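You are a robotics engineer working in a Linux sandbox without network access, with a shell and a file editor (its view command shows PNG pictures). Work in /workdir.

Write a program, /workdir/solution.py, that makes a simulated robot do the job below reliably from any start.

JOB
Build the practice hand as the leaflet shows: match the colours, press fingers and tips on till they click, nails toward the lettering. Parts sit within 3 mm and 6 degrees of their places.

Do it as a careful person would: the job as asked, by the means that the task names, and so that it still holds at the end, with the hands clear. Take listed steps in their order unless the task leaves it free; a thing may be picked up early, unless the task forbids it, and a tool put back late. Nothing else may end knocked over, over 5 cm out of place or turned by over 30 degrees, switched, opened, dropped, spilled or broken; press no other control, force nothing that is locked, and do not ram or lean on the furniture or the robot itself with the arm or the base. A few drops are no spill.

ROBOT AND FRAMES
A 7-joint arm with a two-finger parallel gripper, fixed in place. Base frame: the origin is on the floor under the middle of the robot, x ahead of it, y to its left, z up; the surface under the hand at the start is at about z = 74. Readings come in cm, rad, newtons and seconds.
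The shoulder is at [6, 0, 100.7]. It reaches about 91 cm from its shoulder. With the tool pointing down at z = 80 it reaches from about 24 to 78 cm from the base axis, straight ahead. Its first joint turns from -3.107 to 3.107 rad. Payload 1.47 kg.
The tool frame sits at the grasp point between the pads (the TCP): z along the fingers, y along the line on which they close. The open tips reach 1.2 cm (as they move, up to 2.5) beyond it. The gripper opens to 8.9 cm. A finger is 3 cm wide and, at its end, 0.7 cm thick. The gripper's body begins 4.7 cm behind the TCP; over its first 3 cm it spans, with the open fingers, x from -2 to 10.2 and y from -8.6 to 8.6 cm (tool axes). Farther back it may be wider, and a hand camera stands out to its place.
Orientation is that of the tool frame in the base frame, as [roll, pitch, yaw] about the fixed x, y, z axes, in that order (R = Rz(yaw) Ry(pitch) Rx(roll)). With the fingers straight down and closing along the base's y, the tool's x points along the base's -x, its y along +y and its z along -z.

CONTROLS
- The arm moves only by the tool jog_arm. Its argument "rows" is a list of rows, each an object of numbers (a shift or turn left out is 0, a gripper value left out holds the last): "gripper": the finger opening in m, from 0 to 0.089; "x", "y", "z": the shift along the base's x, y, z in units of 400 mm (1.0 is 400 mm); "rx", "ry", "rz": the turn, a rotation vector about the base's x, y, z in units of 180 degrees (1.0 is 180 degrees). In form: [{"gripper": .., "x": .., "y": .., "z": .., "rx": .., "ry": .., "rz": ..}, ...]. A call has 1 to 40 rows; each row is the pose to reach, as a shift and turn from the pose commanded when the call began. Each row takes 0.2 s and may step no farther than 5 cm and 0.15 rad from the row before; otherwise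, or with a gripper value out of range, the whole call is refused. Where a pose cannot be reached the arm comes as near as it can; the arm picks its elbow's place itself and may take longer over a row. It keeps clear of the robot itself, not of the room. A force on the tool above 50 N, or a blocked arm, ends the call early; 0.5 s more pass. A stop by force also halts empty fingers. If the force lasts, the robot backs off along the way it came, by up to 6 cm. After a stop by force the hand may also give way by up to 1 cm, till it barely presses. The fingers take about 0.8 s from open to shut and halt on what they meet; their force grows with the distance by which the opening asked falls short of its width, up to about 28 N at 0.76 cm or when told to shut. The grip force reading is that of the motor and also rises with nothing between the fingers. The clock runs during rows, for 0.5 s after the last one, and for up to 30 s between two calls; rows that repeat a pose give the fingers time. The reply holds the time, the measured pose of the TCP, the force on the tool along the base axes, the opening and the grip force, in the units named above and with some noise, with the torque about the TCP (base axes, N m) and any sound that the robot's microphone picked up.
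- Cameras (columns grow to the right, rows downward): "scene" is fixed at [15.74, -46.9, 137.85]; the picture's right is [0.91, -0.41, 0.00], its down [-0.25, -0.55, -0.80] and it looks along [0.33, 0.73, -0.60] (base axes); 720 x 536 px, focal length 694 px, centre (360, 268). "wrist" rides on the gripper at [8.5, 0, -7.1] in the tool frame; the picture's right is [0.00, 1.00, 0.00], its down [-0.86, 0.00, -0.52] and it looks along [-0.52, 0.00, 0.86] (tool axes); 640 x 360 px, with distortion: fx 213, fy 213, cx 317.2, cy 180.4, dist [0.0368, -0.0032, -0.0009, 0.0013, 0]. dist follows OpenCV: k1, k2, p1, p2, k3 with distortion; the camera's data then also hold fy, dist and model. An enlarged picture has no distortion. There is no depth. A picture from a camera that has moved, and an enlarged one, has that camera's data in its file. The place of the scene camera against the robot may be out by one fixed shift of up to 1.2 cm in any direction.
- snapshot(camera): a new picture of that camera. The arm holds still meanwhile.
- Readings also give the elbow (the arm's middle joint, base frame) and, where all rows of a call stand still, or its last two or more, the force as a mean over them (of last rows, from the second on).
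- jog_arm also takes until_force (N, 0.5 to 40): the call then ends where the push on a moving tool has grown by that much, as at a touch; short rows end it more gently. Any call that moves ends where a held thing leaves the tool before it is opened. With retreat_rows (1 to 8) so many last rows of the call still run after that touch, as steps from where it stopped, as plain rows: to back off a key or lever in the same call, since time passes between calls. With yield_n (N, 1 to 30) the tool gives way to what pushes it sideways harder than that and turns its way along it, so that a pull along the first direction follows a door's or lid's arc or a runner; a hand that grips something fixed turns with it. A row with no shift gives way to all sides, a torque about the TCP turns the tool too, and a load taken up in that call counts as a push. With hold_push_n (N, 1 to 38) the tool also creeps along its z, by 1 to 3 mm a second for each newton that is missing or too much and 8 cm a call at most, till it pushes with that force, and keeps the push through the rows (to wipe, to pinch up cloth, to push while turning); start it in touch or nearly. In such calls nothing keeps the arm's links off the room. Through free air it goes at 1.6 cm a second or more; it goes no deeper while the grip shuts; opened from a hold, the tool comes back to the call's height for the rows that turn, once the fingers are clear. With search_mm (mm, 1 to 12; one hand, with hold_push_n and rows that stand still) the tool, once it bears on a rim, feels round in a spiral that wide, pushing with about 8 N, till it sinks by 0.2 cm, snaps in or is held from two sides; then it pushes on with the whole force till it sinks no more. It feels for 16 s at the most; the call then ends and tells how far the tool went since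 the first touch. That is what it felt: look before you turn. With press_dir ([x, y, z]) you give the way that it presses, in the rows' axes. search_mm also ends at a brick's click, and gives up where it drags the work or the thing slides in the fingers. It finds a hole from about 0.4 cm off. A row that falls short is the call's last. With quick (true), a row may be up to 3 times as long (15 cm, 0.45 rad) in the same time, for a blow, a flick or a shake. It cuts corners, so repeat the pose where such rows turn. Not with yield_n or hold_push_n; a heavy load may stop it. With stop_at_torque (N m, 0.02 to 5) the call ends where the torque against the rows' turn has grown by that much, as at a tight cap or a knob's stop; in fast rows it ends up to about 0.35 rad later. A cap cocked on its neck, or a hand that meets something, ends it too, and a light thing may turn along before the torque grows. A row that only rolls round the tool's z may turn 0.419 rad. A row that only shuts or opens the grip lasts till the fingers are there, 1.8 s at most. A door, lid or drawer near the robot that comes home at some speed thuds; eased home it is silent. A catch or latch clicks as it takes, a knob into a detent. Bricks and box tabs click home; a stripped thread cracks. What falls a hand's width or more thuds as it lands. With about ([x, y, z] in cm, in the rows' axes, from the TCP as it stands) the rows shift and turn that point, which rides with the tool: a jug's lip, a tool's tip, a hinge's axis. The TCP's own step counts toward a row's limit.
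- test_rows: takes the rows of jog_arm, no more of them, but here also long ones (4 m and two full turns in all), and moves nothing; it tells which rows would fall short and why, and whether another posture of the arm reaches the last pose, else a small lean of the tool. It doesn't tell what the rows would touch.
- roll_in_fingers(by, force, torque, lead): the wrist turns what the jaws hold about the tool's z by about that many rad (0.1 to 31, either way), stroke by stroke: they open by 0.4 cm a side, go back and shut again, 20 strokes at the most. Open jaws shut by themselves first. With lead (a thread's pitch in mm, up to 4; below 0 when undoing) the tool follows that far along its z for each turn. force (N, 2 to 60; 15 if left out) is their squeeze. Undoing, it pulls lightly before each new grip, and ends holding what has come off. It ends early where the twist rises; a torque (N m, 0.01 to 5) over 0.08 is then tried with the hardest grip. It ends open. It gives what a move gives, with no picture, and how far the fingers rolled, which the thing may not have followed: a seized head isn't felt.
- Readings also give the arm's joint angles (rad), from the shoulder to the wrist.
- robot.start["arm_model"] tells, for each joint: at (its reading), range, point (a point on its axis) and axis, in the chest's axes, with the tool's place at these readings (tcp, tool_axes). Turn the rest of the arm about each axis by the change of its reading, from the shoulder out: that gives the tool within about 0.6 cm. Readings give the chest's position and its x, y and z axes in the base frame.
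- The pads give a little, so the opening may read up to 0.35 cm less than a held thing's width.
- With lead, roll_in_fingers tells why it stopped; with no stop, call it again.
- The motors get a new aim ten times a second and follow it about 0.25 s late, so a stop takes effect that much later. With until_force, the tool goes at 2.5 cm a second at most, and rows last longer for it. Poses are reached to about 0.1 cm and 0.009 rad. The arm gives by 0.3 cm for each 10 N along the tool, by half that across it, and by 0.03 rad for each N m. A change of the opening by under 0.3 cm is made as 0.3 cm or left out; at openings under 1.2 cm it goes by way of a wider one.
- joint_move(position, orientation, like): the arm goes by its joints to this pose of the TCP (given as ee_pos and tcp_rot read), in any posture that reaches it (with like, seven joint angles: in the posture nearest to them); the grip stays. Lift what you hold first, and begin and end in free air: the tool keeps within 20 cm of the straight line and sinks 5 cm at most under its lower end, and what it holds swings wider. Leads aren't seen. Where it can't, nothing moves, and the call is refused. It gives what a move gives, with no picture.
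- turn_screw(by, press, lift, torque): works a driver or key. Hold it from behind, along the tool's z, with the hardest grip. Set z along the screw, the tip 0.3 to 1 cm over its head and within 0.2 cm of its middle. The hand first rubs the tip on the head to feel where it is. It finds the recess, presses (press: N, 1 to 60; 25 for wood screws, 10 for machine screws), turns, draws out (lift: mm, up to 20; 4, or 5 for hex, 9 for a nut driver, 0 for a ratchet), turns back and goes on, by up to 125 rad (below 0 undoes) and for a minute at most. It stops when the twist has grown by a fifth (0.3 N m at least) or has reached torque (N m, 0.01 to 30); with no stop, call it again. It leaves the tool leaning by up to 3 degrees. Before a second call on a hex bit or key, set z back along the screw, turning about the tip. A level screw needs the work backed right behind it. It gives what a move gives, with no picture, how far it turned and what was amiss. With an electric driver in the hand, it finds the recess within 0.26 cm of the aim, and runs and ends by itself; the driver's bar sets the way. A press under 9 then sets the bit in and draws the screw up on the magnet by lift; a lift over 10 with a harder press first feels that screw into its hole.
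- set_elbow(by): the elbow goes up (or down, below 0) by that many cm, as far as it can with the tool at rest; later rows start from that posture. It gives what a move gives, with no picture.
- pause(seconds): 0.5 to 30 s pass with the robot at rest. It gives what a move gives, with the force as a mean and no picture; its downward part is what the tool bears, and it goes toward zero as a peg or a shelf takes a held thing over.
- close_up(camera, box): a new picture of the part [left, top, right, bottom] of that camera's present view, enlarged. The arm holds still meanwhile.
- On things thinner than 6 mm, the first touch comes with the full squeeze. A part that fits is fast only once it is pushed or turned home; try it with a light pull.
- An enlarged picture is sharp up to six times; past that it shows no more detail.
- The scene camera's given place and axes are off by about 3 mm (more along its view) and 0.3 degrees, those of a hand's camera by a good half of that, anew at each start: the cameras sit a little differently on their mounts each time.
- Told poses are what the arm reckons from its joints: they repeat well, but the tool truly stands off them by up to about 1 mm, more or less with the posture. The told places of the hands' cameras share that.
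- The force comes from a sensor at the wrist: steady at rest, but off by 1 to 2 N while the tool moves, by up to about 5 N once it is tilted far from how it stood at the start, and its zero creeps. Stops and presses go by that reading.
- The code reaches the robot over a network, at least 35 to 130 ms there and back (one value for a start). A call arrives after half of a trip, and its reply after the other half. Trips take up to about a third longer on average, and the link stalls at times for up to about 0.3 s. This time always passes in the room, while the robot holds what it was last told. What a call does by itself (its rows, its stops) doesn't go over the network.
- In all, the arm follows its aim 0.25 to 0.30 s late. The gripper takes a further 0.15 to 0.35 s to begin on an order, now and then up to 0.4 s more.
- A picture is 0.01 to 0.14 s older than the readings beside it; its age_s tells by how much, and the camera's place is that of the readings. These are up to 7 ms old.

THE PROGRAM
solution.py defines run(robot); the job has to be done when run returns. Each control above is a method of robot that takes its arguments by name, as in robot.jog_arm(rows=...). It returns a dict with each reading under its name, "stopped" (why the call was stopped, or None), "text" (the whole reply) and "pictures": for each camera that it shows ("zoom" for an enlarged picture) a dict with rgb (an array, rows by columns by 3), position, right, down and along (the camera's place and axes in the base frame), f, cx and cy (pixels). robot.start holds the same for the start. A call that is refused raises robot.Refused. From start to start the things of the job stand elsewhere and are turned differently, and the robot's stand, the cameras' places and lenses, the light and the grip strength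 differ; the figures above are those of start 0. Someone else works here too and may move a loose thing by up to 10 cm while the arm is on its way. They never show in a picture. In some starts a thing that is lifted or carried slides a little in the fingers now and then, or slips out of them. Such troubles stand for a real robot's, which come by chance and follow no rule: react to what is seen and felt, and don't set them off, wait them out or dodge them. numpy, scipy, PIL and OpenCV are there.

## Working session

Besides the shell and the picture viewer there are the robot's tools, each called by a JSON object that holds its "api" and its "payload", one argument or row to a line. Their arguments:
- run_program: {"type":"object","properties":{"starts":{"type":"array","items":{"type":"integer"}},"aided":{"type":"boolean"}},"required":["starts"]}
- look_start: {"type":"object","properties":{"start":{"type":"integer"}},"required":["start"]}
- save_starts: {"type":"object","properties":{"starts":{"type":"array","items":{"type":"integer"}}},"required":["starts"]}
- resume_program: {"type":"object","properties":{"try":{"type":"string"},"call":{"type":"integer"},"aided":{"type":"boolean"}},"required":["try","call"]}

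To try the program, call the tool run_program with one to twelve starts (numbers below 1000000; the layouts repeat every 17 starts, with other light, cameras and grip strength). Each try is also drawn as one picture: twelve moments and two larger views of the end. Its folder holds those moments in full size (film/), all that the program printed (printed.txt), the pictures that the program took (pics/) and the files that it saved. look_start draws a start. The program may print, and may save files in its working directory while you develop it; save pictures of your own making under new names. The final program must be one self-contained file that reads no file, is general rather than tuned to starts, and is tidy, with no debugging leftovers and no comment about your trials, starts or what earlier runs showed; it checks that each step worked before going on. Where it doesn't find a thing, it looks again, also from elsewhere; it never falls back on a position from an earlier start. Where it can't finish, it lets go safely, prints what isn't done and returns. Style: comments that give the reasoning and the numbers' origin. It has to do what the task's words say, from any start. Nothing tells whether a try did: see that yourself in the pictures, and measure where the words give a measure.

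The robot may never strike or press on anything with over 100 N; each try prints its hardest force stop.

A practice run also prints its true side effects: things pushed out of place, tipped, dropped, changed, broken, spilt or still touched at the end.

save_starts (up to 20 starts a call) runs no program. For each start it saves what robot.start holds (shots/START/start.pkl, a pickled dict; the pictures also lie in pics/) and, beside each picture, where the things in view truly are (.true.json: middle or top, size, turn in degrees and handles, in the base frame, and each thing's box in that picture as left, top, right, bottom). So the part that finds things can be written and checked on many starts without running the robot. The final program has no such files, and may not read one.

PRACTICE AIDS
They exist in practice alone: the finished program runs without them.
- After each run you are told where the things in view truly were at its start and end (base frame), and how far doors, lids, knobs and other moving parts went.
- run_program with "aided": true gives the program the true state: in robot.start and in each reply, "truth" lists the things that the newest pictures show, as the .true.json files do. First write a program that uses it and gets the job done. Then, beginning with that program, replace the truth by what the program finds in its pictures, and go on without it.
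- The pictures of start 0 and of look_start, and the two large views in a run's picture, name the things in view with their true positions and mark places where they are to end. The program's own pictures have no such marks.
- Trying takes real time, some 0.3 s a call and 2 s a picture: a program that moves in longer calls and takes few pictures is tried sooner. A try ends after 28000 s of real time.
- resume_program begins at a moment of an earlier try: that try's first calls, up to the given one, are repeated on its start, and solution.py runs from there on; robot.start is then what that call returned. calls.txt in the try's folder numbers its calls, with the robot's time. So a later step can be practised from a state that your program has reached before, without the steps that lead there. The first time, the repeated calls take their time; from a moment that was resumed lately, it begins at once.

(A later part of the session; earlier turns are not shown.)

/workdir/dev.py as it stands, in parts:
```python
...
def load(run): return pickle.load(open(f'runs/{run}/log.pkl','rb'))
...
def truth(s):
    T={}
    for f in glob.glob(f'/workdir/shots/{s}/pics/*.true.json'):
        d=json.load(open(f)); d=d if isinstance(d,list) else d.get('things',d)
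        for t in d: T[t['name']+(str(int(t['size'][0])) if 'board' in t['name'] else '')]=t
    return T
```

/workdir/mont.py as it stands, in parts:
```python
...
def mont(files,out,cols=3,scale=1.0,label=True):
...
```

```bash
cd /workdir; cat src/h_plan.py
```

```text
# ---------------------------------------------------------------- planning

# use: "fit" goes on to the seat; "stand" sets a lying part upright; "shift" moves it as it is.
Grasp = namedtuple("Grasp", "merit use tool held width opening joints", defaults=(None, None))


def pinches(pose, line, across, leans, depths):
    """Ways to pinch a part along a line in it (two ends), the jaws closing along across:
    (tool, lean, length of the line between the pads).  The pads' lower corner goes so deep
    under the line's middle; the hand leans to either side, its camera up or down."""
    line = carry(pose, np.linspace(*line, 21))
    length = np.linalg.norm(line[-1] - line[0])
    up = pose[:3, 2] if abs(pose[2, 2]) > 0.7 else np.cross(pose[:3, 2], across)
    up = unit(up) * np.sign(up[2])
    grip = frame(np.column_stack([np.cross(across, up), across, up]), line[10])
    places = np.arange(-length / 2 - 0.5, length / 2 + 2.6, 0.25)
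    for side, lean, x, depth in itertools.product((0, 180), leans, places, depths):
        tips = grip @ turn(Z, side) @ shift(x, 0, -depth) @ turn(Y, lean) @ shift(-1.58, 0, 0) @ DOWN
        local = carry(inverse(tips), line)
        # The rubber ends 1.1 mm short of the jaw; another 1.5 mm are for errors.
        covered = length * np.mean((np.abs(local[:, 0]) < 1.3) & (local[:, 2] < -0.26))
        if covered > 0.4:
            for camera in (0, 180):
                yield tips @ turn(Z, camera), lean, covered


def drop(held, opening):
    """How far a part falls from a hand that stands it up and goes down till it touches."""
    return max(0.0, -hand_at(inverse(held), opening)[:, 2].min())


def grasps(part, pose, aside=0.0):
    """All ways to take a part at a pose, whatever is around it, the best first.
    aside: how far along the part's x the pads are to lie when it is fitted."""
    found, lies = [], abs(pose[2, 2]) < 0.7

    def add(merit, use, tips, width, pose=pose):
        tool = tips @ shift(0, 0, -jaw_tip(width))
        found.append(Grasp(merit, use, tool, inverse(tool) @ pose, width))

    def add_lying(line, across, width, leans, depths, fall):
        for tips, lean, covered in pinches(pose, line, across, leans, depths):
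            add(min(covered, 1.5) - 0.02 * lean - 4, "shift", tips, width)
            if angle(tips[:3, 2], -pose[:3, 2]) < 71:
                falls = drop(found[-1].held, width)
                if falls < fall:
                    add(min(covered, 1.0) - 0.6 * falls / fall, "stand", tips, width)

    if part.kind in ("finger", "tip"):
        if part.kind == "finger":
            width, top = sum(FINGER_RADII[part.colour]) + 0.06, FINGER_LENGTH[part.colour] - 0.1
        else:       # a tip narrows from 1.7 cm up; its nail stands out to one side
            width, top = 2 * TIP_RADIUS[part.colour] + NAIL_RISE, 1.7
        if lies:
            add_lying((0.1 * Z, top * Z), unit(np.cross(Z, pose[:3, 2])), width,
                      (0, 12, 25, 30, 36, 45), (0.9, 0.75, 0.6), 0.35)
            return sorted(found, key=lambda g: -g.merit)
        # In the hand the jaws must close from front to back, or the neighbours are in the way.
        low = max(0.3, top - 3.4)
        middle = -NAIL_RISE / 2 * (part.kind == "tip")
        for yaw in range(0, 360, 15):
            turned = pose @ turn(Z, yaw)
            if part.kind == "finger" or yaw == 0:
                for camera in (0, 180):
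                    add(0, "fit", turned @ tool_pose((aside, middle, low), camera), width, turned)
            for lean in (0, 25):
                add(-3 - 0.02 * lean, "shift", turned @ tool_pose((0, 0, low + 0.03 * lean), 0, -lean), width)
    elif part.kind == "ring":
        for axis in (1, 0):
            for tips, lean, covered in pinches(pose, (0.35 * Z, 1.1 * Z), pose[:3, axis],
                                               (0, 15, 30, 40, 50, 58), (0.55, 0.7)):
                off = abs(carry(inverse(tips), carry(pose, 0.7 * Z))[0])
                if off < 1.0:
                    for merit, use in ((0, "fit"), (-3, "shift")):
                        add(merit + covered - 0.02 * lean - 0.3 * off + 0.2 * axis, use, tips,
                            2 * RING_SIZE[axis])
    else:
        pegs, pegs_width = (9.1 * Z, 9.9 * Z), 2 * (PALM_PEGS["purple"][0] + PEG_RADIUS)
        if lies:
            add_lying(pegs, pose[:3, 0], pegs_width, (55, 60, 65), (0.7, 0.85, 1.0), 0.3)
            add_lying((0.1 * Z, 1.4 * Z), pose[:3, 0], 2 * PALM_PROFILE[0][1], (25, 35, 45), (0.6, 0.9), 1.5)
        else:
            for yaw, lean in itertools.product((0, 180), (0, 10, 20, 30, 40, -10, -20, -30, -40)):
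                tips = pose @ tool_pose((0, 0, 7.0), yaw, lean) @ shift(0, 0, 2.0)
                add(-0.03 * abs(lean), "fit", tips, 3.2)
                add(-0.03 * abs(lean) - 3, "shift", tips, 3.2)
            for tips, lean, covered in pinches(pose, pegs, pose[:3, 0], (0, 15, 25, 35, 45), (0.35, 0.5)):
                add(covered - 0.02 * lean - 4.5, "shift", tips, pegs_width)
    return sorted(found, key=lambda g: -g.merit)


class Planner:
    """Finds postures, paths, grasps and free places."""

    def __init__(self, arm, world):
        self.arm, self.chain, self.world = arm, arm.chain, world

    def bearing(self, point):
        return heading(point - self.chain.shoulder)

    def distance(self, point):
        return np.linalg.norm((point - self.chain.shoulder)[:2])

    def posture(self, tool, clutter, guess=None):
        """Joint angles for a pose with the elbow up and bent, the last joint off its stops and
        the arm clear of the table and of its own stand; or None."""
        ahead = np.radians(self.bearing(tool[:3, 3]))
        if np.linalg.norm(carry(tool, -24.7 * Z) - self.chain.shoulder) > 73:      # the links' length
            return None
        guesses = [[ahead, 0.5, 0, 1.5, roll, 1.1, 0] for roll in (0, 1.3, -1.3)]
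        for start in guesses if guess is None else [guess]:
            joints = self.chain.solve(tool, start)
            if (joints is not None and abs(joints[2]) < 1.0 and joints[3] > 0.7 and joints[5] > -0.8
                    and abs(joints[6]) < 2.9 and self.distance(self.chain.forward(joints)[1][4]) > 18
                    and clutter.spares(self.chain, joints)):
                return joints

    def load(self, tool, opening, cargo):
        """The points of the hand and of what it holds, given as (solid, pose in the tool)."""
        points = hand_at(tool, opening)
        return np.vstack([points, carry(tool @ cargo[1], cargo[0].points)]) if cargo else points

    def above(self, tool, opening, cargo, clutter, least):
        """The lowest pose over one, by least or more, from which the hand is free to travel."""
        for rise in np.arange(least, 30):
            points = self.load(shift(rise * Z) @ tool, opening, cargo)
            if clutter.room(points) >= 1 and clutter.gap(points) > 1.5:
                break
        return shift(rise * Z) @ tool

    def legs(self, start, end, clutter, cargo):
        """Stops on the way from some joint angles to others, or None if it is not clear.  The
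        way is split where it bows out too far for one joint_move."""
        ways = np.linspace(start, end, 4 + int(np.abs(end - start)[:6].max() / 0.04 + abs(end - start)[6] / 0.2))
        tools = [self.chain.forward(joints)[0] for joints in ways]
        places = np.array([tool[:3, 3] for tool in tools])
        for joints, tool in zip(ways[1:-1], tools[1:-1]):
            # The margin grows with the distance from the ends.
            spare = min(2.5, 0.4 * apart(tool, tools[0]), 0.4 * apart(tool, tools[-1]))
            points = self.load(shift(-spare * Z) @ tool, self.arm.opening, cargo)
            if clutter.room(points) < 0.5 or clutter.gap(points) < 0.8 or not clutter.spares(self.chain, joints):
                return None
        sinks = min(places[0, 2], places[-1, 2]) - places[:, 2].min()
        bows = np.linalg.norm(places - np.linspace(places[0], places[-1], len(ways)), axis=1).max()
        middle = places[:, 2].argmin() if sinks > 3.5 else len(ways) // 2
        return [(tools[middle], ways[middle])] * bool(sinks > 3.5 or bows > 14) + [(tools[-1], end)]

    def route(self, goal, joints, clutter, cargo):
        """The stops of a clear way to a pose, as low as it may be: up, across and down."""
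        ends = ((self.arm.tool, self.arm.joints), (goal, joints))
        for height in min(self.arm.tool[2, 3], goal[2, 3]) + np.array([0, 4, 8, 12, 17, 23, 30, 38]):
            ways = [ends[0][1]]
            for tool, angles in ends:
                rise = height - tool[2, 3]
                inward = unit((self.chain.shoulder - tool[:3, 3]) * [1, 1, 0])
                raised = (self.chain.solve(shift(rise * Z + back * inward) @ tool, angles)
                          for back in (0, 0.3 * rise, 0.7 * rise) if rise > 1)
                ways += itertools.islice((q for q in raised if q is not None and abs(q[6]) < 3
                                          and abs(q[6] - angles[6]) < 1 and q[3] > 0.6), 1)
            ways.append(joints)
            stops = []
            for start, end in zip(ways, ways[1:]):
                leg = self.legs(start, end, clutter, cargo)
                if leg is None:
                    break
                stops += leg
            else:
                return stops[:-1] + [(goal, joints)]

    def viewpoint(self, target, yaw, slant, distance, clutter, cargo=None, hidden=()):
        """A free pose and posture with the camera at a distance from a target, as near as may be
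        to a yaw and to a slant of its line of sight (toward the camera's side)."""
        wishes = itertools.product(range(-180, 180, 15), (0, 12, 24, 36, 48, -12, -24, -36, -48), (0, 5, 11))
        for turned, slanted, more in sorted(wishes, key=lambda w: abs(w[0]) / 40 + abs(w[1] - slant) / 25 + w[2] / 6):
            # The picture is free from about 2 to 24 degrees off the fingers' direction.
            tool = tool_pose((0, 0, 0), yaw + turned, np.clip(0, 2 - slanted, 24 - slanted))
            sight = (turn(Z, yaw + turned) @ turn(Y, -slanted))[:3, 2]
            eye = target + (distance + more) * sight
            tool = shift(eye - self.arm.camera(tool)[:3, 3]) @ tool
            points = self.load(tool, self.arm.opening, cargo)
            if (clutter.room(points) >= 2 and clutter.gap(points) > 2
                    and first_met(hidden, eye, -sight[None])[0][0] > distance + more - 1.2):
                joints = self.posture(tool, clutter)
                if joints is not None:
                    return tool, joints

    def seats(self, part, held, clutter):
        """The tool poses and postures that put a held part in its seat, the handiest first."""
        found = []
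        for yaw in (0, 180) if part.kind == "ring" else (0,):
            tool = self.world.seat(part) @ turn(Z, yaw) @ inverse(held)
            joints = self.posture(tool, clutter)
            over = shift(6 * Z) @ tool
            if (joints is not None and self.posture(over, clutter, joints) is not None
                    and clutter.room(hand_at(shift(9 * Z * (part.kind in ("finger", "tip"))) @ tool, 5)) > 0):
                found.append((tool, joints))
        return sorted(found, key=lambda t: abs(t[1][6]))

    def aside(self, part):
        """The pads are nearly as wide as the gap between two neighbours: keep off a tall one."""
        if part.kind not in ("finger", "tip"):
            return 0.0
        seat = self.world.seat(part)
        tall = [carry(inverse(seat), p.pose[:3, 3])[0] for p in self.world.parts[3:] if p.built
                and p.colour != part.colour and carry(p.pose, p.solid.points)[:, 2].max() > seat[2, 3] + 0.3]
        tall += [2.0] * (part.colour == "red")          # the palm stands beside the thumb
        return -0.25 * sum({np.sign(x) for x in tall if abs(x) < 2.6})

    def grasp(self, part, pose=None, uses=("fit", "stand", "shift"), like=None, within=180, clutter=None):
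        """The best grasp that has room, is in reach and leads on; or None.  Of good ones it takes
        one that is turned little from the pose like, and by within degrees at most."""
        misses, pose = (part.misses, part.pose) if pose is None else ([], pose)
        clutter = clutter or self.world.clutter(part)
        own = Clutter([(part.solid, pose)], [], 0)
        fair, postures = [], {}
        for grasp in grasps(part, pose, self.aside(part)):
            if fair and grasp.merit < max(g.merit for g in fair):
                break
            turned = 0 if like is None else twist(like, grasp.tool)
            shut = hand_at(grasp.tool, grasp.width)
            if grasp.use not in uses or turned > within or clutter.gap(shut) < 0.1:
                continue
            room, opening = 0, None
            for gap in (0.6, 0.4, 0.28):
                wide = min(grasp.width + 2 * gap + 0.4 * (part.kind == "palm"), 8.8)
                points = hand_at(grasp.tool, wide)
                free = min(clutter.room(points), clutter.room(shut), own.room(points), gap - 0.1)
                if free > room and clutter.gap(points) > 0.1:
                    room, opening = free, wide
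            if not room:
                continue
            key = (grasp.use == "fit", *np.round(grasp.tool[:3, :2].ravel(), 2))
            if key not in postures:
                joints = self.posture(grasp.tool, clutter)
                leads_on = (joints is not None and self.posture(shift(5 * Z) @ grasp.tool, clutter, joints) is not None
                            and (grasp.use != "fit" or self.seats(part, grasp.held, clutter)))
                postures[key] = joints if leads_on else None
            joints = postures[key]
            if joints is not None:
                missed = sum(twist(miss, grasp.tool) < 4 and apart(miss, grasp.tool) < 0.45 for miss in misses)
                cost = (1.5 * (0.5 - room) + 1.5 * missed + 0.003 * turned + 0.02 * abs(joints[6])
                        + 0.5 * max(0, 1.0 - joints[3]))
                fair.append(grasp._replace(merit=grasp.merit - cost, opening=opening, joints=joints))
        return max(fair, key=lambda g: g.merit, default=None)

    def spots(self, part, clutter, radius, near):
        """Flat, free places on the table, the most suitable first."""
        marks = np.array(self.world.marks)[:, :2]
        hull = ConvexHull(marks).equations
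        places = block(*(np.arange(a, b, 1.5) for a, b in zip(marks.min(0), marks.max(0))), (0,))
        found = []
        for place in places:
            inside = -np.max(hull[:, :2] @ place[:2] + hull[:, 2])
            away = self.distance(place)
            if inside > radius and 34 < away < 66:
                place[2] = self.world.floor(place)
                foot, wide = (place + oval(0, r, count=12) for r in (radius, radius + 1.0))
                level = all(self.world.floor(p) == place[2] for p in foot) and clutter.gap(foot) > -0.1
                room = min(clutter.room(place + 2.1 * Z + oval(0, r, count=16)) for r in (0, radius, radius + 1))
                if level and room >= 1 and clutter.room(np.vstack([place, foot, wide]) + 0.3 * Z) >= 0.25:
                    found.append((0.05 * np.linalg.norm(place - near) + 0.1 * max(0, away - 54) - 0.5 * room
                                  - 0.2 * min(inside, 8), place))
        return [place for _, place in sorted(found, key=lambda t: t[0])]

    def landing(self, part, grasp, shunned=()):
        """Where to set a held part down: the tool's pose and posture there, or None."""
        clutter = self.world.clutter(part)
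        if grasp.use == "stand" or abs((grasp.tool @ grasp.held)[2, 2]) > 0.7:
            attitude = np.eye(4)
        else:       # it stays lying, but level
            was = grasp.tool @ grasp.held
            attitude = turn(unit(np.cross(was[:3, 2], Z)), angle(was[:3, 2], Z) - 90) @ frame(was[:3, :3])
        shape = carry(attitude, part.solid.points)
        lowest = shape[shape[:, 2] < shape[:, 2].min() + 0.5]
        middle = np.append((lowest.min(0) + lowest.max(0))[:2] / 2, shape[:, 2].min())
        radius = np.linalg.norm((lowest - middle)[:, :2], axis=1).max() + 0.7
        attitude = shift(-middle) @ attitude
        falls = drop(grasp.held, grasp.width) if grasp.use == "stand" else 0.0
        tried = list(shunned)
        for place in self.spots(part, clutter, radius, self.arm.tool[:3, 3]):
            if any(np.linalg.norm(place - other) < 2.5 for other in tried):
                continue
            tried.append(place)
            ways = []
            for yaw in range(0, 360, 15):
                pose = upright(place, yaw) @ attitude
                tool = shift(falls * Z) @ pose @ inverse(grasp.held)
                points = self.load(tool, min(grasp.width + 1.2, 8.8), (part.solid, grasp.held))
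                if clutter.room(points) >= 1 and clutter.gap(points) > -0.3:
                    joints = self.posture(tool, clutter)
                    if joints is not None and self.posture(shift(5 * Z) @ tool, clutter, joints) is not None:
                        ways.append((np.abs(joints - self.arm.joints) @ [2, 2, 1, 2, 1, 1, 0.5], pose, tool, joints))
            for _, pose, tool, joints in sorted(ways, key=lambda t: t[0])[:5]:
                if self.grasp(part, pose, ("fit", "stand"), clutter=clutter):
                    return tool, joints
```

```bash
cd /workdir; cat dev.py t1.py t11.py exp/lib2.py exp/e4.py mont.py; ls runs runs/007_start2 shots | head -150
```

```text
import pickle,sys,time
import sol
from sol import *
from mont import mont
def V(l,gains=(1,1,1)):
    p=l['pic'] if 'pic' in l else l
    R=np.array([p['right'],p['down'],p['along']]).T; u,_,vt=np.linalg.svd(R)
    return View(p,frame(u@vt,p['position']),gains)
def load(run): return pickle.load(open(f'runs/{run}/log.pkl','rb'))
def draw(view,things,others=(),up=1,crop=None):
    im=np.clip(view.rgb[:,:,::-1],0,255).astype(np.uint8)
    im=cv2.resize(im,None,fx=up,fy=up,interpolation=cv2.INTER_CUBIC)
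    for i,(s,T) in enumerate(things):
        try: P,n,c=outline(s,T,view,[t for j,t in enumerate(things) if j!=i]+list(others))
        except Exception as e: continue
        for p,cc in zip(view.project(carry(T,P))*up,c):
            im[int(p[1]),int(p[0])]=(255,255,0) if cc in('skin','black','gold','board') else (255,255,255)
            if up>1 or True: im[int(p[1]),min(int(p[0])+1,im.shape[1]-1)]=im[int(p[1]),int(p[0])]
    return im
PAL=dict(red=(0,0,255),orange=(0,128,255),green=(0,200,0),blue=(255,60,0),purple=(200,0,160),gold=(0,255,255),board=(130,130,40),skin=(200,190,255),wood=(30,60,90),white=(255,255,255),black=(60,60,60))
def classes(view):
    S=np.stack([view.share(c) for c in PAL]); im=np.array(list(PAL.values()),np.uint8)[S.argmax(0)]; im[S.max(0)<0.5]=0; return im
import json,glob
def truth(s):
    T={}
    for f in glob.glob(f'/workdir/shots/{s}/pics/*.true.json'):
        d=json.load(open(f)); d=d if isinstance(d,list) else d.get('things',d)
        for t in d: T[t['name']+(str(int(t['size'][0])) if 'board' in t['name'] else '')]=t
    return T
from dev import *
parts=make_parts()
out=[]
for s in (2,4,8,15):
    L=load(f'007_start{s}'); T={t['name']:t for t in L[10]['truth']}
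    vs=[V(L[i]) for i in (0,1,2,3,5,6,8,9)]
    th=[]
    for p in parts:
        t0=time.time(); r=search(p,vs,74.4 if p.kind!='base' else 74)
        n={'base':'hand base','ring':'wrist ring','palm':'plastic palm'}.get(p.kind) or ('plastic thumb' if p.name=='red finger' else p.colour+(' pegged finger' if p.kind=='finger' else ' nailed fingertip'))
        if not r: print(s,p.name,'none'); continue
        q,P=r[0]; th.append((p.solid,P))
        print(s,'%-14s'%p.name,'q %.2f'%q,[round(x[0],2) for x in r[1:] if not alike(p,x[1],P,0.5,15)],np.round(p.centre(P)-T[n]['centre'],2),'tilt %.0f/%d'%(angle(P[:3,2],Z),T[n]['tilt']),'yaw %.0f/%d'%(heading(P[:3,0]),T[n]['yaw']) if p.kind!='finger' else '','%.1fs'%(time.time()-t0))
    out+=[draw(vs[i],th) for i in (1,5,6)]
mont(out,'view/a.png',3)
from dev import *
out=[]; parts=make_parts()
for s in (2,4,8,15):
    L=load(f'007_start{s}'); T={t['name']:t for t in L[10]['truth']}; g=V(L[4]).balance(); print(s,g)
    vs=[V(l,g) for l in L[:10]]
    for v,l in zip(vs,L): v.hand=[(jaws_solid(8.88),frame(l['R'],l['p']))]
    wide=[vs[4],vs[7]]; tiles=[v for v in vs if v not in wide]
    t0=time.time(); B=find_boards(wide,74); th=[]
    for b,P in zip(BOARDS,B):
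        if P is None: print('no board'); continue
        P,q=fit(board_solid(b[0]),P,tiles,flat(P,0.2)); P=face_pins(b,P,tiles); print(' board',round(q,2),np.round(P[:3,3],2),round(heading(P[:3,0]),1)); th.append((board_solid(b[0]),P))
        spot = block(np.linspace(-0.6, 0.6, 9), np.linspace(-0.6, 0.6, 9), (BOARD_THICK + b[3] / 2,))
        for yaw in (0,180): print('   ',np.round([roughness(P@turn(Z,yaw)@shift(x,y,0),spot,tiles,'board') for x,y in b[1]],3))
    print(' %.1fs'%(time.time()-t0),[(k,t['centre'],t['yaw']) for k,t in truth(s).items() if 'board' in k]); t0=time.time()
    r=search(parts[0],[vs[3],vs[4]],74); P=r[0][1]; print(' base',r[0][0],np.round(P[:3,3],2),heading(P[:3,0]),T['hand base']['yaw'],lettering(P,tiles))
    Lf=find_leaflet(wide,P); t=T['practice hand leaflet']; print(' leaflet %.1fs'%(time.time()-t0),np.round(carry(Lf,[0,9.65,0]),1),heading(Lf[:3,0]),t['centre'],t['yaw'])
    th.append((leaflet_solid(),Lf)); out+=[draw(vs[4],th),classes(vs[4])]
mont(out,'view/a.png',4,0.7)

import pickle,os
NAMES=lambda p:{'base':'hand base','ring':'wrist ring','palm':'plastic palm'}.get(p.kind) or ('plastic thumb' if p.name=='red finger' else p.colour+(' pegged finger' if p.kind=='finger' else ' nailed fingertip'))
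KNOWN=('stopped','time_s','ee_pos','tcp_rot','wrist_force','ft_torque','opening','grip_force','joint angles','elbow','chest position','chest axes','text','truth','pictures',"joints allow a turn about the tool's z of")
class Lab(Arm):
    def __init__(s,robot):
        s.truth={}; s.log=[]
        if 'arm_model' not in robot.start or 'wrist' not in robot.start.get('pictures',{}):
            st=pickle.load(open('/workdir/shots/%d/start.pkl'%START,'rb')); robot.start.setdefault('arm_model',st['arm_model']); robot.start['pictures']=robot.snapshot(camera='wrist')['pictures']
        super().__init__(robot); s.parts={p.name:p for p in make_parts()}
    def note(s,r):
        for t in r.get('truth',[]): s.truth[t['name']]=t
        return super().note(r)
    def say(s,tag):
        r=s.reply; print(tag,'t',r['time_s'],'p',r['ee_pos'],'F',r['wrist_force'],'T',r['ft_torque'],'open',r['opening'],r['grip_force'],r['stopped'],{k:v for k,v in r.items() if k not in KNOWN})
    def tell(s,*names):
        s.note(s.robot.snapshot(camera='scene'))
        for n in names: t=s.truth[NAMES(s.parts[n])]; print('   truth',n,t['centre'],t['yaw'],t['tilt'],t['foot_top_z'])
    def ik(s,P):
        b=heading(P[:3,3]-s.chain.shoulder); best=None
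        for seed in (s.joints,[np.radians(b),0.4,0,1.5,0,1.1,0],[np.radians(b),0.4,0,1.5,1.2,1.1,0],[np.radians(b),0.4,0,1.5,-1.2,1.1,0]):
            q=s.chain.solve(P,seed)
            if q is not None and abs(q[6])<3.0 and q[5]>0 and abs(q[2])<1: return q
    def goto(s,P):
        q=s.ik(P); t=s.reply['time_s']; s.swing(P,q); print('   swing %.1fs'%(s.reply['time_s']-t),np.round(q,2),np.round(s.joints-q,2),np.round(s.tool[:3,3]-P[:3,3],2))
    def see(s,point,radius,camera='wrist',tag=''):
        v=s.view(point,radius,camera); s.log.append(dict(tag=tag,rgb=v.rgb.astype(np.uint8),pose=v.pose,f=v.f,c=v.centre,tool=s.tool,opening=s.opening)); return v
    def pic(s,v,things,name,others=()):
        im=np.clip(v.rgb[:,:,::-1],0,255).astype(np.uint8).copy()
        for i,(so,T) in enumerate(things):
            try: P,n,c=outline(so,T,v,[t for j,t in enumerate(things) if j!=i]+list(others))
            except Exception: continue
            for p in v.project(carry(T,P)): im[int(p[1]),int(p[0]):int(p[0])+2]=(255,255,0)
        cv2.imwrite(name+'.png',im)
    def locate(s,name,floor,h=12,yaws=(150,210)):
        p=s.parts[name]; c=np.array(s.truth[NAMES(p)]['centre']); b=heading(c-s.chain.shoulder); vs=[]
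        for y in yaws:
            P=tool_pose(c+h*Z,b+y); P=shift(-unit((c-s.chain.shoulder)*[1,1,0])*3)@P
            s.goto(P); vs.append(s.see(c,p.solid.radius*1.15+0.3,tag=name))
        r=search(p,vs,floor,where=lambda x:np.linalg.norm(x-c)<2); p.pose=r[0][1]
        print(name,'q %.2f'%r[0][0],np.round(p.centre()-c,2),np.round(p.pose[:3,3],2),'yaw %.1f tilt %.1f'%(heading(p.pose[:3,0]),angle(p.pose[:3,2],Z))); return p
    def save(s): pickle.dump(s.log,open('log.pkl','wb'))
START=0
def run(robot):
    a=Lab(robot); print(a.calibrate(),np.round(a.mount_error[:3,3],2),np.round(np.degrees(rotvec(a.mount_error)),2))
    base=a.locate('base',74,h=16); 
    if abs(wrap(heading(base.pose[:3,0])+130))>90: base.pose=base.pose@turn(Z,180)
    for name,grip,w,seat in (('ring',0.3,4.4,1.5),('palm',6.0,2.9,2.9)):
        p=a.locate(name,74.8,h=14)
        G=p.pose@tool_pose([0,0,grip+jaw_tip(w)],0); G=tool_pose(G[:3,3],heading(G[:3,1])-90)
        if a.ik(G) is None or abs(a.ik(G)[6])>1.8: G=G@turn(Z,180)
        a.goto(shift(6*Z)@G); a.still(1,w+1.5); a.jog(G,until_force=5); a.say('down')
        a.still(1,0); a.say('shut'); held=inverse(a.tool)@p.pose
        a.jog(shift(8*Z)@G); a.say('up')
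        v=a.see(carry(a.tool@held,[0,0,1 if name=='ring' else 5]),4,tag='held')
        P,q=fit(p.solid,a.tool@held,[v],near(a.tool@held,0.2,3),[a.jaws()]); d=inverse(a.tool@held)@P; print('held q %.2f'%q,np.round(d[:3,3],2),np.round(np.degrees(rotvec(d)),1)); a.pic(v,[(p.solid,P),a.jaws()],name+'_held')
        goal=base.pose@shift(0,0,seat)
        if name=='ring' and abs(a.ik(goal@inverse(held))[6])>1.8: goal=goal@turn(Z,180)
        T=goal@inverse(held); T0=shift((5.4-seat+0.4)*Z)@T
        a.goto(shift(3*Z)@T0); a.jog(T0); a.jog(T0); a.say('above')
        v=a.see(carry(base.pose,[0,0,5]),4,tag='above'); a.pic(v,[(p.solid,a.tool@held),(base.solid,base.pose)],name+'_above')
        a.jog(shift(-0.5*Z)@T,step=0.5,until_force=6); a.say('slide'); print('  short',np.round(a.tool[:3,3]-T[:3,3],2)); print(a.reply['text'])
        a.still(5,hold_push_n=12); a.say('push'); print('  short',np.round(a.tool[:3,3]-T[:3,3],2)); print(a.reply['text'])
        a.still(1,w+1.5); a.jog(shift(8*Z)@a.tool); a.tell(name,'base')
    a.save()
import sys,cv2,numpy as np
def mont(files,out,cols=3,scale=1.0,label=True):
    ims=[cv2.imread(f) if isinstance(f,str) else f for f in files]
    H=max(i.shape[0] for i in ims);W=max(i.shape[1] for i in ims)
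    t=[]
    for f,i in zip(files,ims):
        c=np.zeros((H,W,3),np.uint8);c[:i.shape[0],:i.shape[1]]=i
        if scale!=1: c=cv2.resize(c,None,fx=scale,fy=scale,interpolation=cv2.INTER_AREA if scale<1 else cv2.INTER_CUBIC)
        if label and isinstance(f,str): cv2.putText(c,f.split('/')[-1][:-4],(4,14),0,0.5,(0,255,255),1)
        t.append(c)
    while len(t)%cols: t.append(np.zeros_like(t[0]))
    cv2.imwrite(out,np.vstack([np.hstack(t[i:i+cols]) for i in range(0,len(t),cols)]))
if __name__=='__main__':
    mont(sys.argv[4:],sys.argv[1],int(sys.argv[2]),float(sys.argv[3]))
runs:
002_start16
003_start0
004_start0
005_start0
006_start13
007_start15
007_start2
007_start4
007_start8
008_start0

runs/007_start2:
calls.txt
film
film.png
log.pkl
pics
printed.txt
solution.py

shots:
0
1
10
11
12
13
14
15
16
17
18
19
2
20
21
22
23
24
25
26
27
28
29
3
30
31
32
33
34
35
36
37
38
39
4
40
41
42
44
45
5
51
53
6
61
62
68
7
70
78
79
8
85
87
9
95
96
```

View /workdir/start0/pics/000_scene.png

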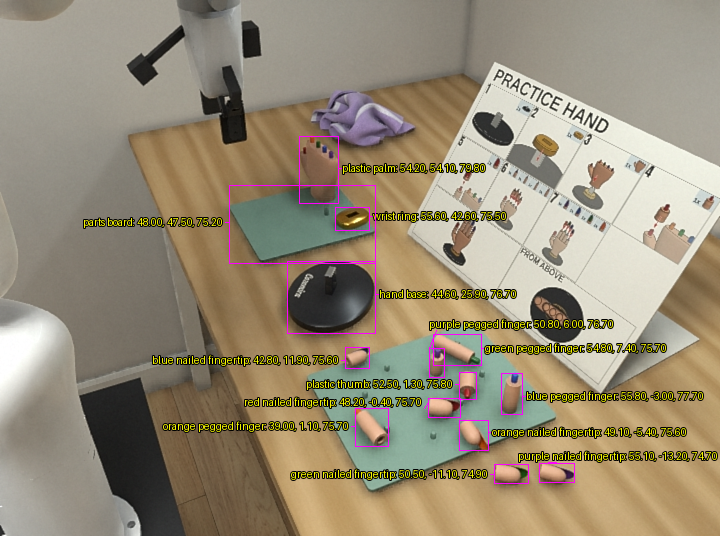

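View /workdir/start0/pics/000_wrist.png

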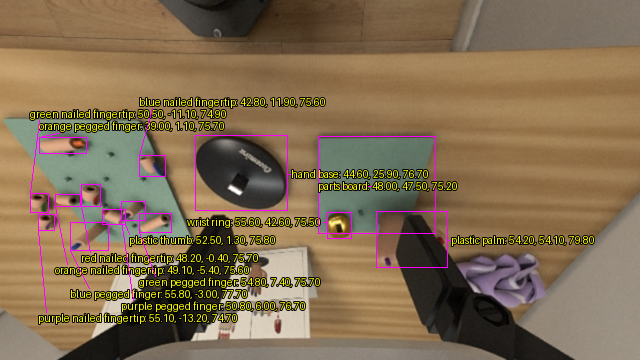

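```bash
cd /workdir; ls shots/0 shots/0/pics; python3 -c "
from dev import *
fs=[cv2.imread(glob.glob(f'shots/{s}/pics/*scene.png')[0]) for s in range(17)]
for s,f in enumerate(fs): cv2.putText(f,str(s),(10,50),0,1.8,(0,0,255),4)
mont(fs,'view/a.png',5,0.5)
for s in range(17):
    T=truth(s); st=pickle.load(open(f'shots/{s}/start.pkl','rb'))
    print(s,np.round(st['ee_pos']),'base',T['hand base']['centre'][:2],T['hand base']['yaw'],'leaf',T['practice hand leaflet']['centre'][:2],T['practice hand leaflet']['yaw'],[(t['centre'][:2],t['yaw']) for k,t in T.items() if 'board' in k], T.get('purple towel',{}).get('centre'))
"
```

```text
shots/0:
pics
start.pkl

shots/0/pics:
000_scene.json
000_scene.png
000_scene.true.json
000_wrist.json
000_wrist.png
000_wrist.true.jsonTraceback (most recent call last):
  File "<string>", line 8, in <module>
    print(s,np.round(st['ee_pos']),'base',T['hand base']['centre'][:2],T['hand base']['yaw'],'leaf',T['practice hand leaflet']['centre'][:2],T['practice hand leaflet']['yaw'],[(t['centre'][:2],t['yaw']) for k,t in T.items() if 'board' in k], T.get('purple towel',{}).get('centre'))
                                                                                                    ~^^^^^^^^^^^^^^^^^^^^^^^^^
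KeyError: 'practice hand leaflet'
```

View /workdir/view/a.png

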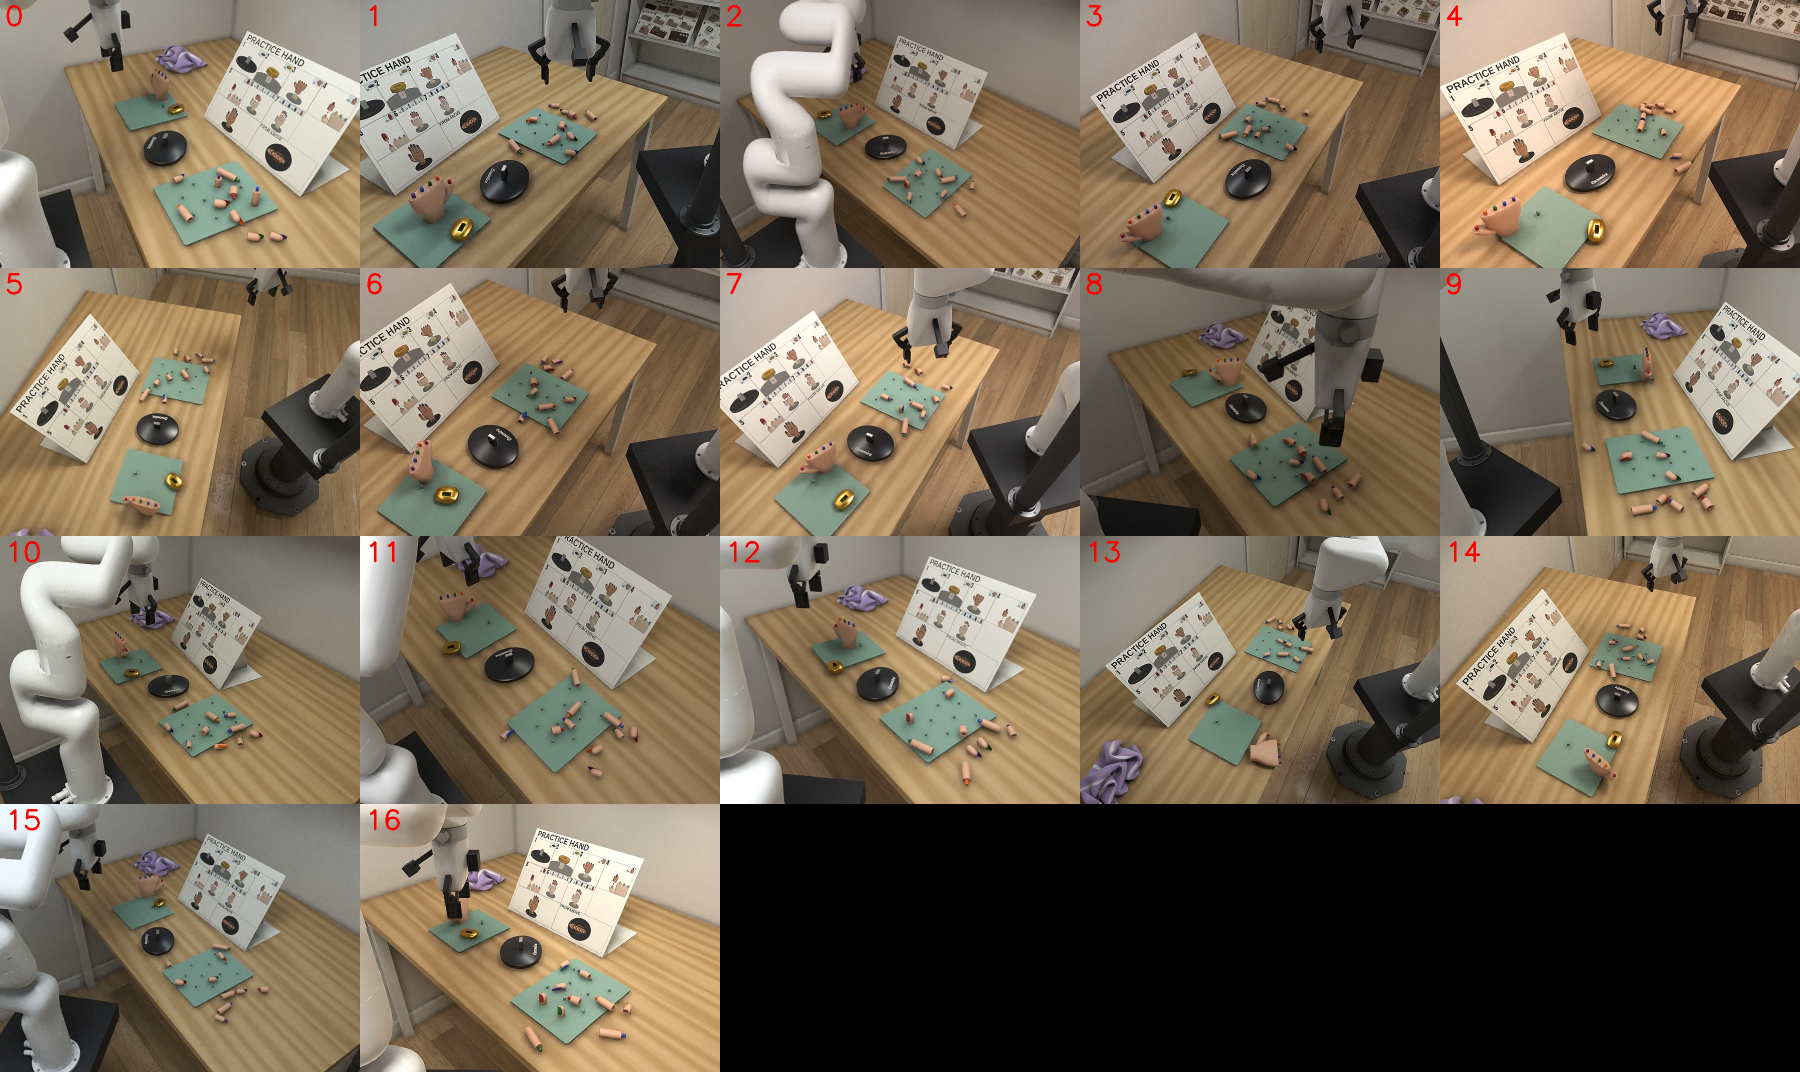

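```bash
cd /workdir; python3 -c "
from dev import *
for s in range(17):
    T=truth(s); st=pickle.load(open(f'shots/{s}/start.pkl','rb')); L=T.get('practice hand leaflet',{})
    print(s,np.round(st['ee_pos']),'base',T['hand base']['centre'][:2],T['hand base']['yaw'],'leaf',L.get('centre',[])[:2],L.get('yaw'),[(t['centre'][:2],t['yaw']) for k,t in T.items() if 'board' in k], T.get('purple towel',{}).get('centre'))
print(st.keys()); print(st['text'][:1500]); print(T['red nailed fingertip'])
"; grep -n "survey\|snapshot\|close_up" runs/007_start2/solution.py | head; tail -30 runs/007_start2/solution.py
```

```text
0 [35. 38. 99.] base [44.6, 25.9] -130.0 leaf [] None [([48.0, 47.5], -90.0)] None
1 [  9.  45. 104.] base [8.2, 61.0] 159.0 leaf [] None [([28.3, 46.7], -45.0)] None
2 [ 44.  31. 105.] base [49.7, 19.6] -35.0 leaf [75.5, 21.6] -89.0 [([47.7, 42.4], -91.0), ([48.0, -2.0], -90.0)] None
3 [ 42.  23. 107.] base [26.3, 53.0] 127.0 leaf [] None [([46.0, 43.1], -45.0)] None
4 [ 41.  28. 106.] base [19.5, 57.7] -62.0 leaf [] None [([35.7, 39.1], -42.0)] None
5 [ 45.   7. 101.] base [30.1, 60.8] 49.0 leaf [] None [([46.0, 43.1], -45.0)] None
6 [ 44.  31. 103.] base [22.0, 59.6] 39.0 leaf [] None [([38.9, 43.1], -45.0)] None
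7 [ 21.  38. 105.] base [18.9, 54.6] -130.0 leaf [] None [([35.4, 39.6], -45.0)] None
8 [ 41.  20. 104.] base [20.3, 59.5] -50.0 leaf [] None [([35.4, 39.6], -45.0)] None
9 [  3.  51. 100.] base [10.4, 55.2] -26.0 leaf [] None [([0.4, 74.6], -45.0), ([31.8, 43.1], -45.0)] None
10 [ 43.  32. 103.] base [49.0, 26.0] -17.0 leaf [75.6, 33.0] -99.0 [([44.4, 46.9], -93.0), ([48.0, 3.0], -90.0)] None
11 [ 42.  29. 108.] base [48.7, 22.3] 166.0 leaf [75.6, 16.3] -93.0 [([50.3, 42.1], -91.0)] None
12 [ -1.  51. 104.] base [13.8, 55.1] 83.0 leaf [] None [([0.4, 72.9], -50.0), ([31.8, 43.1], -45.0)] None
13 [ 22.  44. 103.] base [23.3, 57.8] 156.0 leaf [] None [([42.4, 46.7], -45.0)] None
14 [ 43.  27. 101.] base [22.0, 55.9] 39.0 leaf [] None [([38.9, 43.1], -45.0)] None
15 [  5.  41. 107.] base [21.9, 52.8] -79.0 leaf [] None [([11.0, 71.1], -45.0)] None
16 [ 5. 48. 98.] base [18.1, 61.5] 89.0 leaf [] None [([31.8, 43.1], -45.0), ([0.4, 74.6], -45.0)] None
dict_keys(['stopped', 'text', 'time_s', 'ee_pos', 'tcp_rot', 'wrist_force', 'ft_torque', 'opening', 'grip_force', 'joint angles', 'elbow', 'chest position', 'chest axes', 'pictures', 'arm_model'])
time_s: 0.0
ee_pos: [5.38, 47.98, 98.28]
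tcp_rot: [-3.141, 0.0, -3.142]
wrist_force: [0.0, 0.0, 0.0]
ft_torque: [0.0, 0.0, 0.0]
opening: 8.88
grip_force: 0.1
joint angles: [1.566, 0.024, 0.019, 1.967, 0.0, 1.15, -1.559]
elbow: [5.91, 6.0, 129.91]
chest position: [0.0, -0.01, 100.7]
chest axes: [[1.0, 0.0, 0.0], [0.0, 1.0, 0.0], [0.0, 0.0, 1.0]]
{'name': 'red nailed fingertip', 'centre': [24.6, 40.1, 76.6], 'size': [2.0, 2.1, 3.6], 'yaw': -45.0, 'tilt': 0, 'foot_top_z': [74.8, 78.4], 'box': [357, 378, 375, 403]}
47:        r=s.upd(s.robot.close_up(camera=cam,box=[float(u-w),float(v-h),float(u+w),float(v+h)]))
64:    r=b.upd(robot.snapshot(camera='scene')); b.log.append(dict(tag='scene',cam='scene',pic=r['pictures']['scene'],truth=list(T.values())))
    def zoom(s,P,half,cam='wrist',tag=''):
        P=np.array(P,float)
        if cam=='wrist':
            d=s.camR@(s.R.T@(P-s.p)-s.cam); f,cx,cy,W,H=213,317.2,180.4,640,360
            x=d[:2]/d[2]; x=x*(1+0.0368*(x@x)-0.0032*(x@x)**2)
        else:
            c=s.scene; d=np.array([c['right'],c['down'],c['along']])@(P-c['position']); f,cx,cy,W,H=c['f'],c['cx'],c['cy'],720,536; x=d[:2]/d[2]
        u,v=cx+f*x[0],cy+f*x[1]; h=min(H/2,max(H/12,f*half/d[2])); w=h*W/H
        u=np.clip(u,w,W-w); v=np.clip(v,h,H-h)
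        r=s.upd(s.robot.close_up(camera=cam,box=[float(u-w),float(v-h),float(u+w),float(v+h)]))
        s.log.append(dict(tag=tag,cam=cam,pic=r['pictures']['zoom'],p=s.p,R=s.R,opening=s.r['opening'],truth=r.get('truth'),q=s.r['joint angles']))
        return r['pictures']['zoom']
    def save(s): pickle.dump(s.log,open('log.pkl','wb'))
def run(robot):
    b=Bot(robot); T=b.truth
    P=np.array([t['centre'] for n,t in T.items() if 'finger' in n or 'thumb' in n]); c=(P.min(0)+P.max(0))/2
    def view(c,h,back,dy=0,halves=(12,),tag=''):
        d=c[:2]-[6,0]; yaw=np.degrees(np.arctan2(d[1],d[0])); u=np.array([*(d/np.linalg.norm(d)),0]); v=np.array([-u[1],u[0],0])
        r=min(np.linalg.norm(d)-back,52); cam=np.array([6,0,74+h])+u*r+v*dy
        tilt=np.degrees(np.arctan2(np.linalg.norm(d)-r,h)); R=ori(yaw,max(0,13-tilt))
        b.go(cam-R@b.cam,R,g=8.9)
        for off,half in halves: b.zoom(c+u*off,half,tag=tag)
    b.go(b.p*[1,1,0]+[0,0,110])
    view(np.array(T['plastic palm']['centre']),40,10,0,((0,14),(0,7)),'palm'); b.zoom(T['wrist ring']['centre'],7,tag='ring')
    view(np.array(T['hand base']['centre']),40,0,0,((0,12),(0,60)),'base')
    view(c,40,0,8,((-8,12),(8,12),(0,60)),'parts'); view(c,40,6,-8,((-8,12),(8,12)),'parts')
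    r=b.upd(robot.snapshot(camera='scene')); b.log.append(dict(tag='scene',cam='scene',pic=r['pictures']['scene'],truth=list(T.values())))
    for g in (8.9,5,2):
        b.go(g=g,hold=3); b.zoom(b.p+b.R[:,2]*1.0,max(2,g*0.36),tag='jaws')
    b.save()
```

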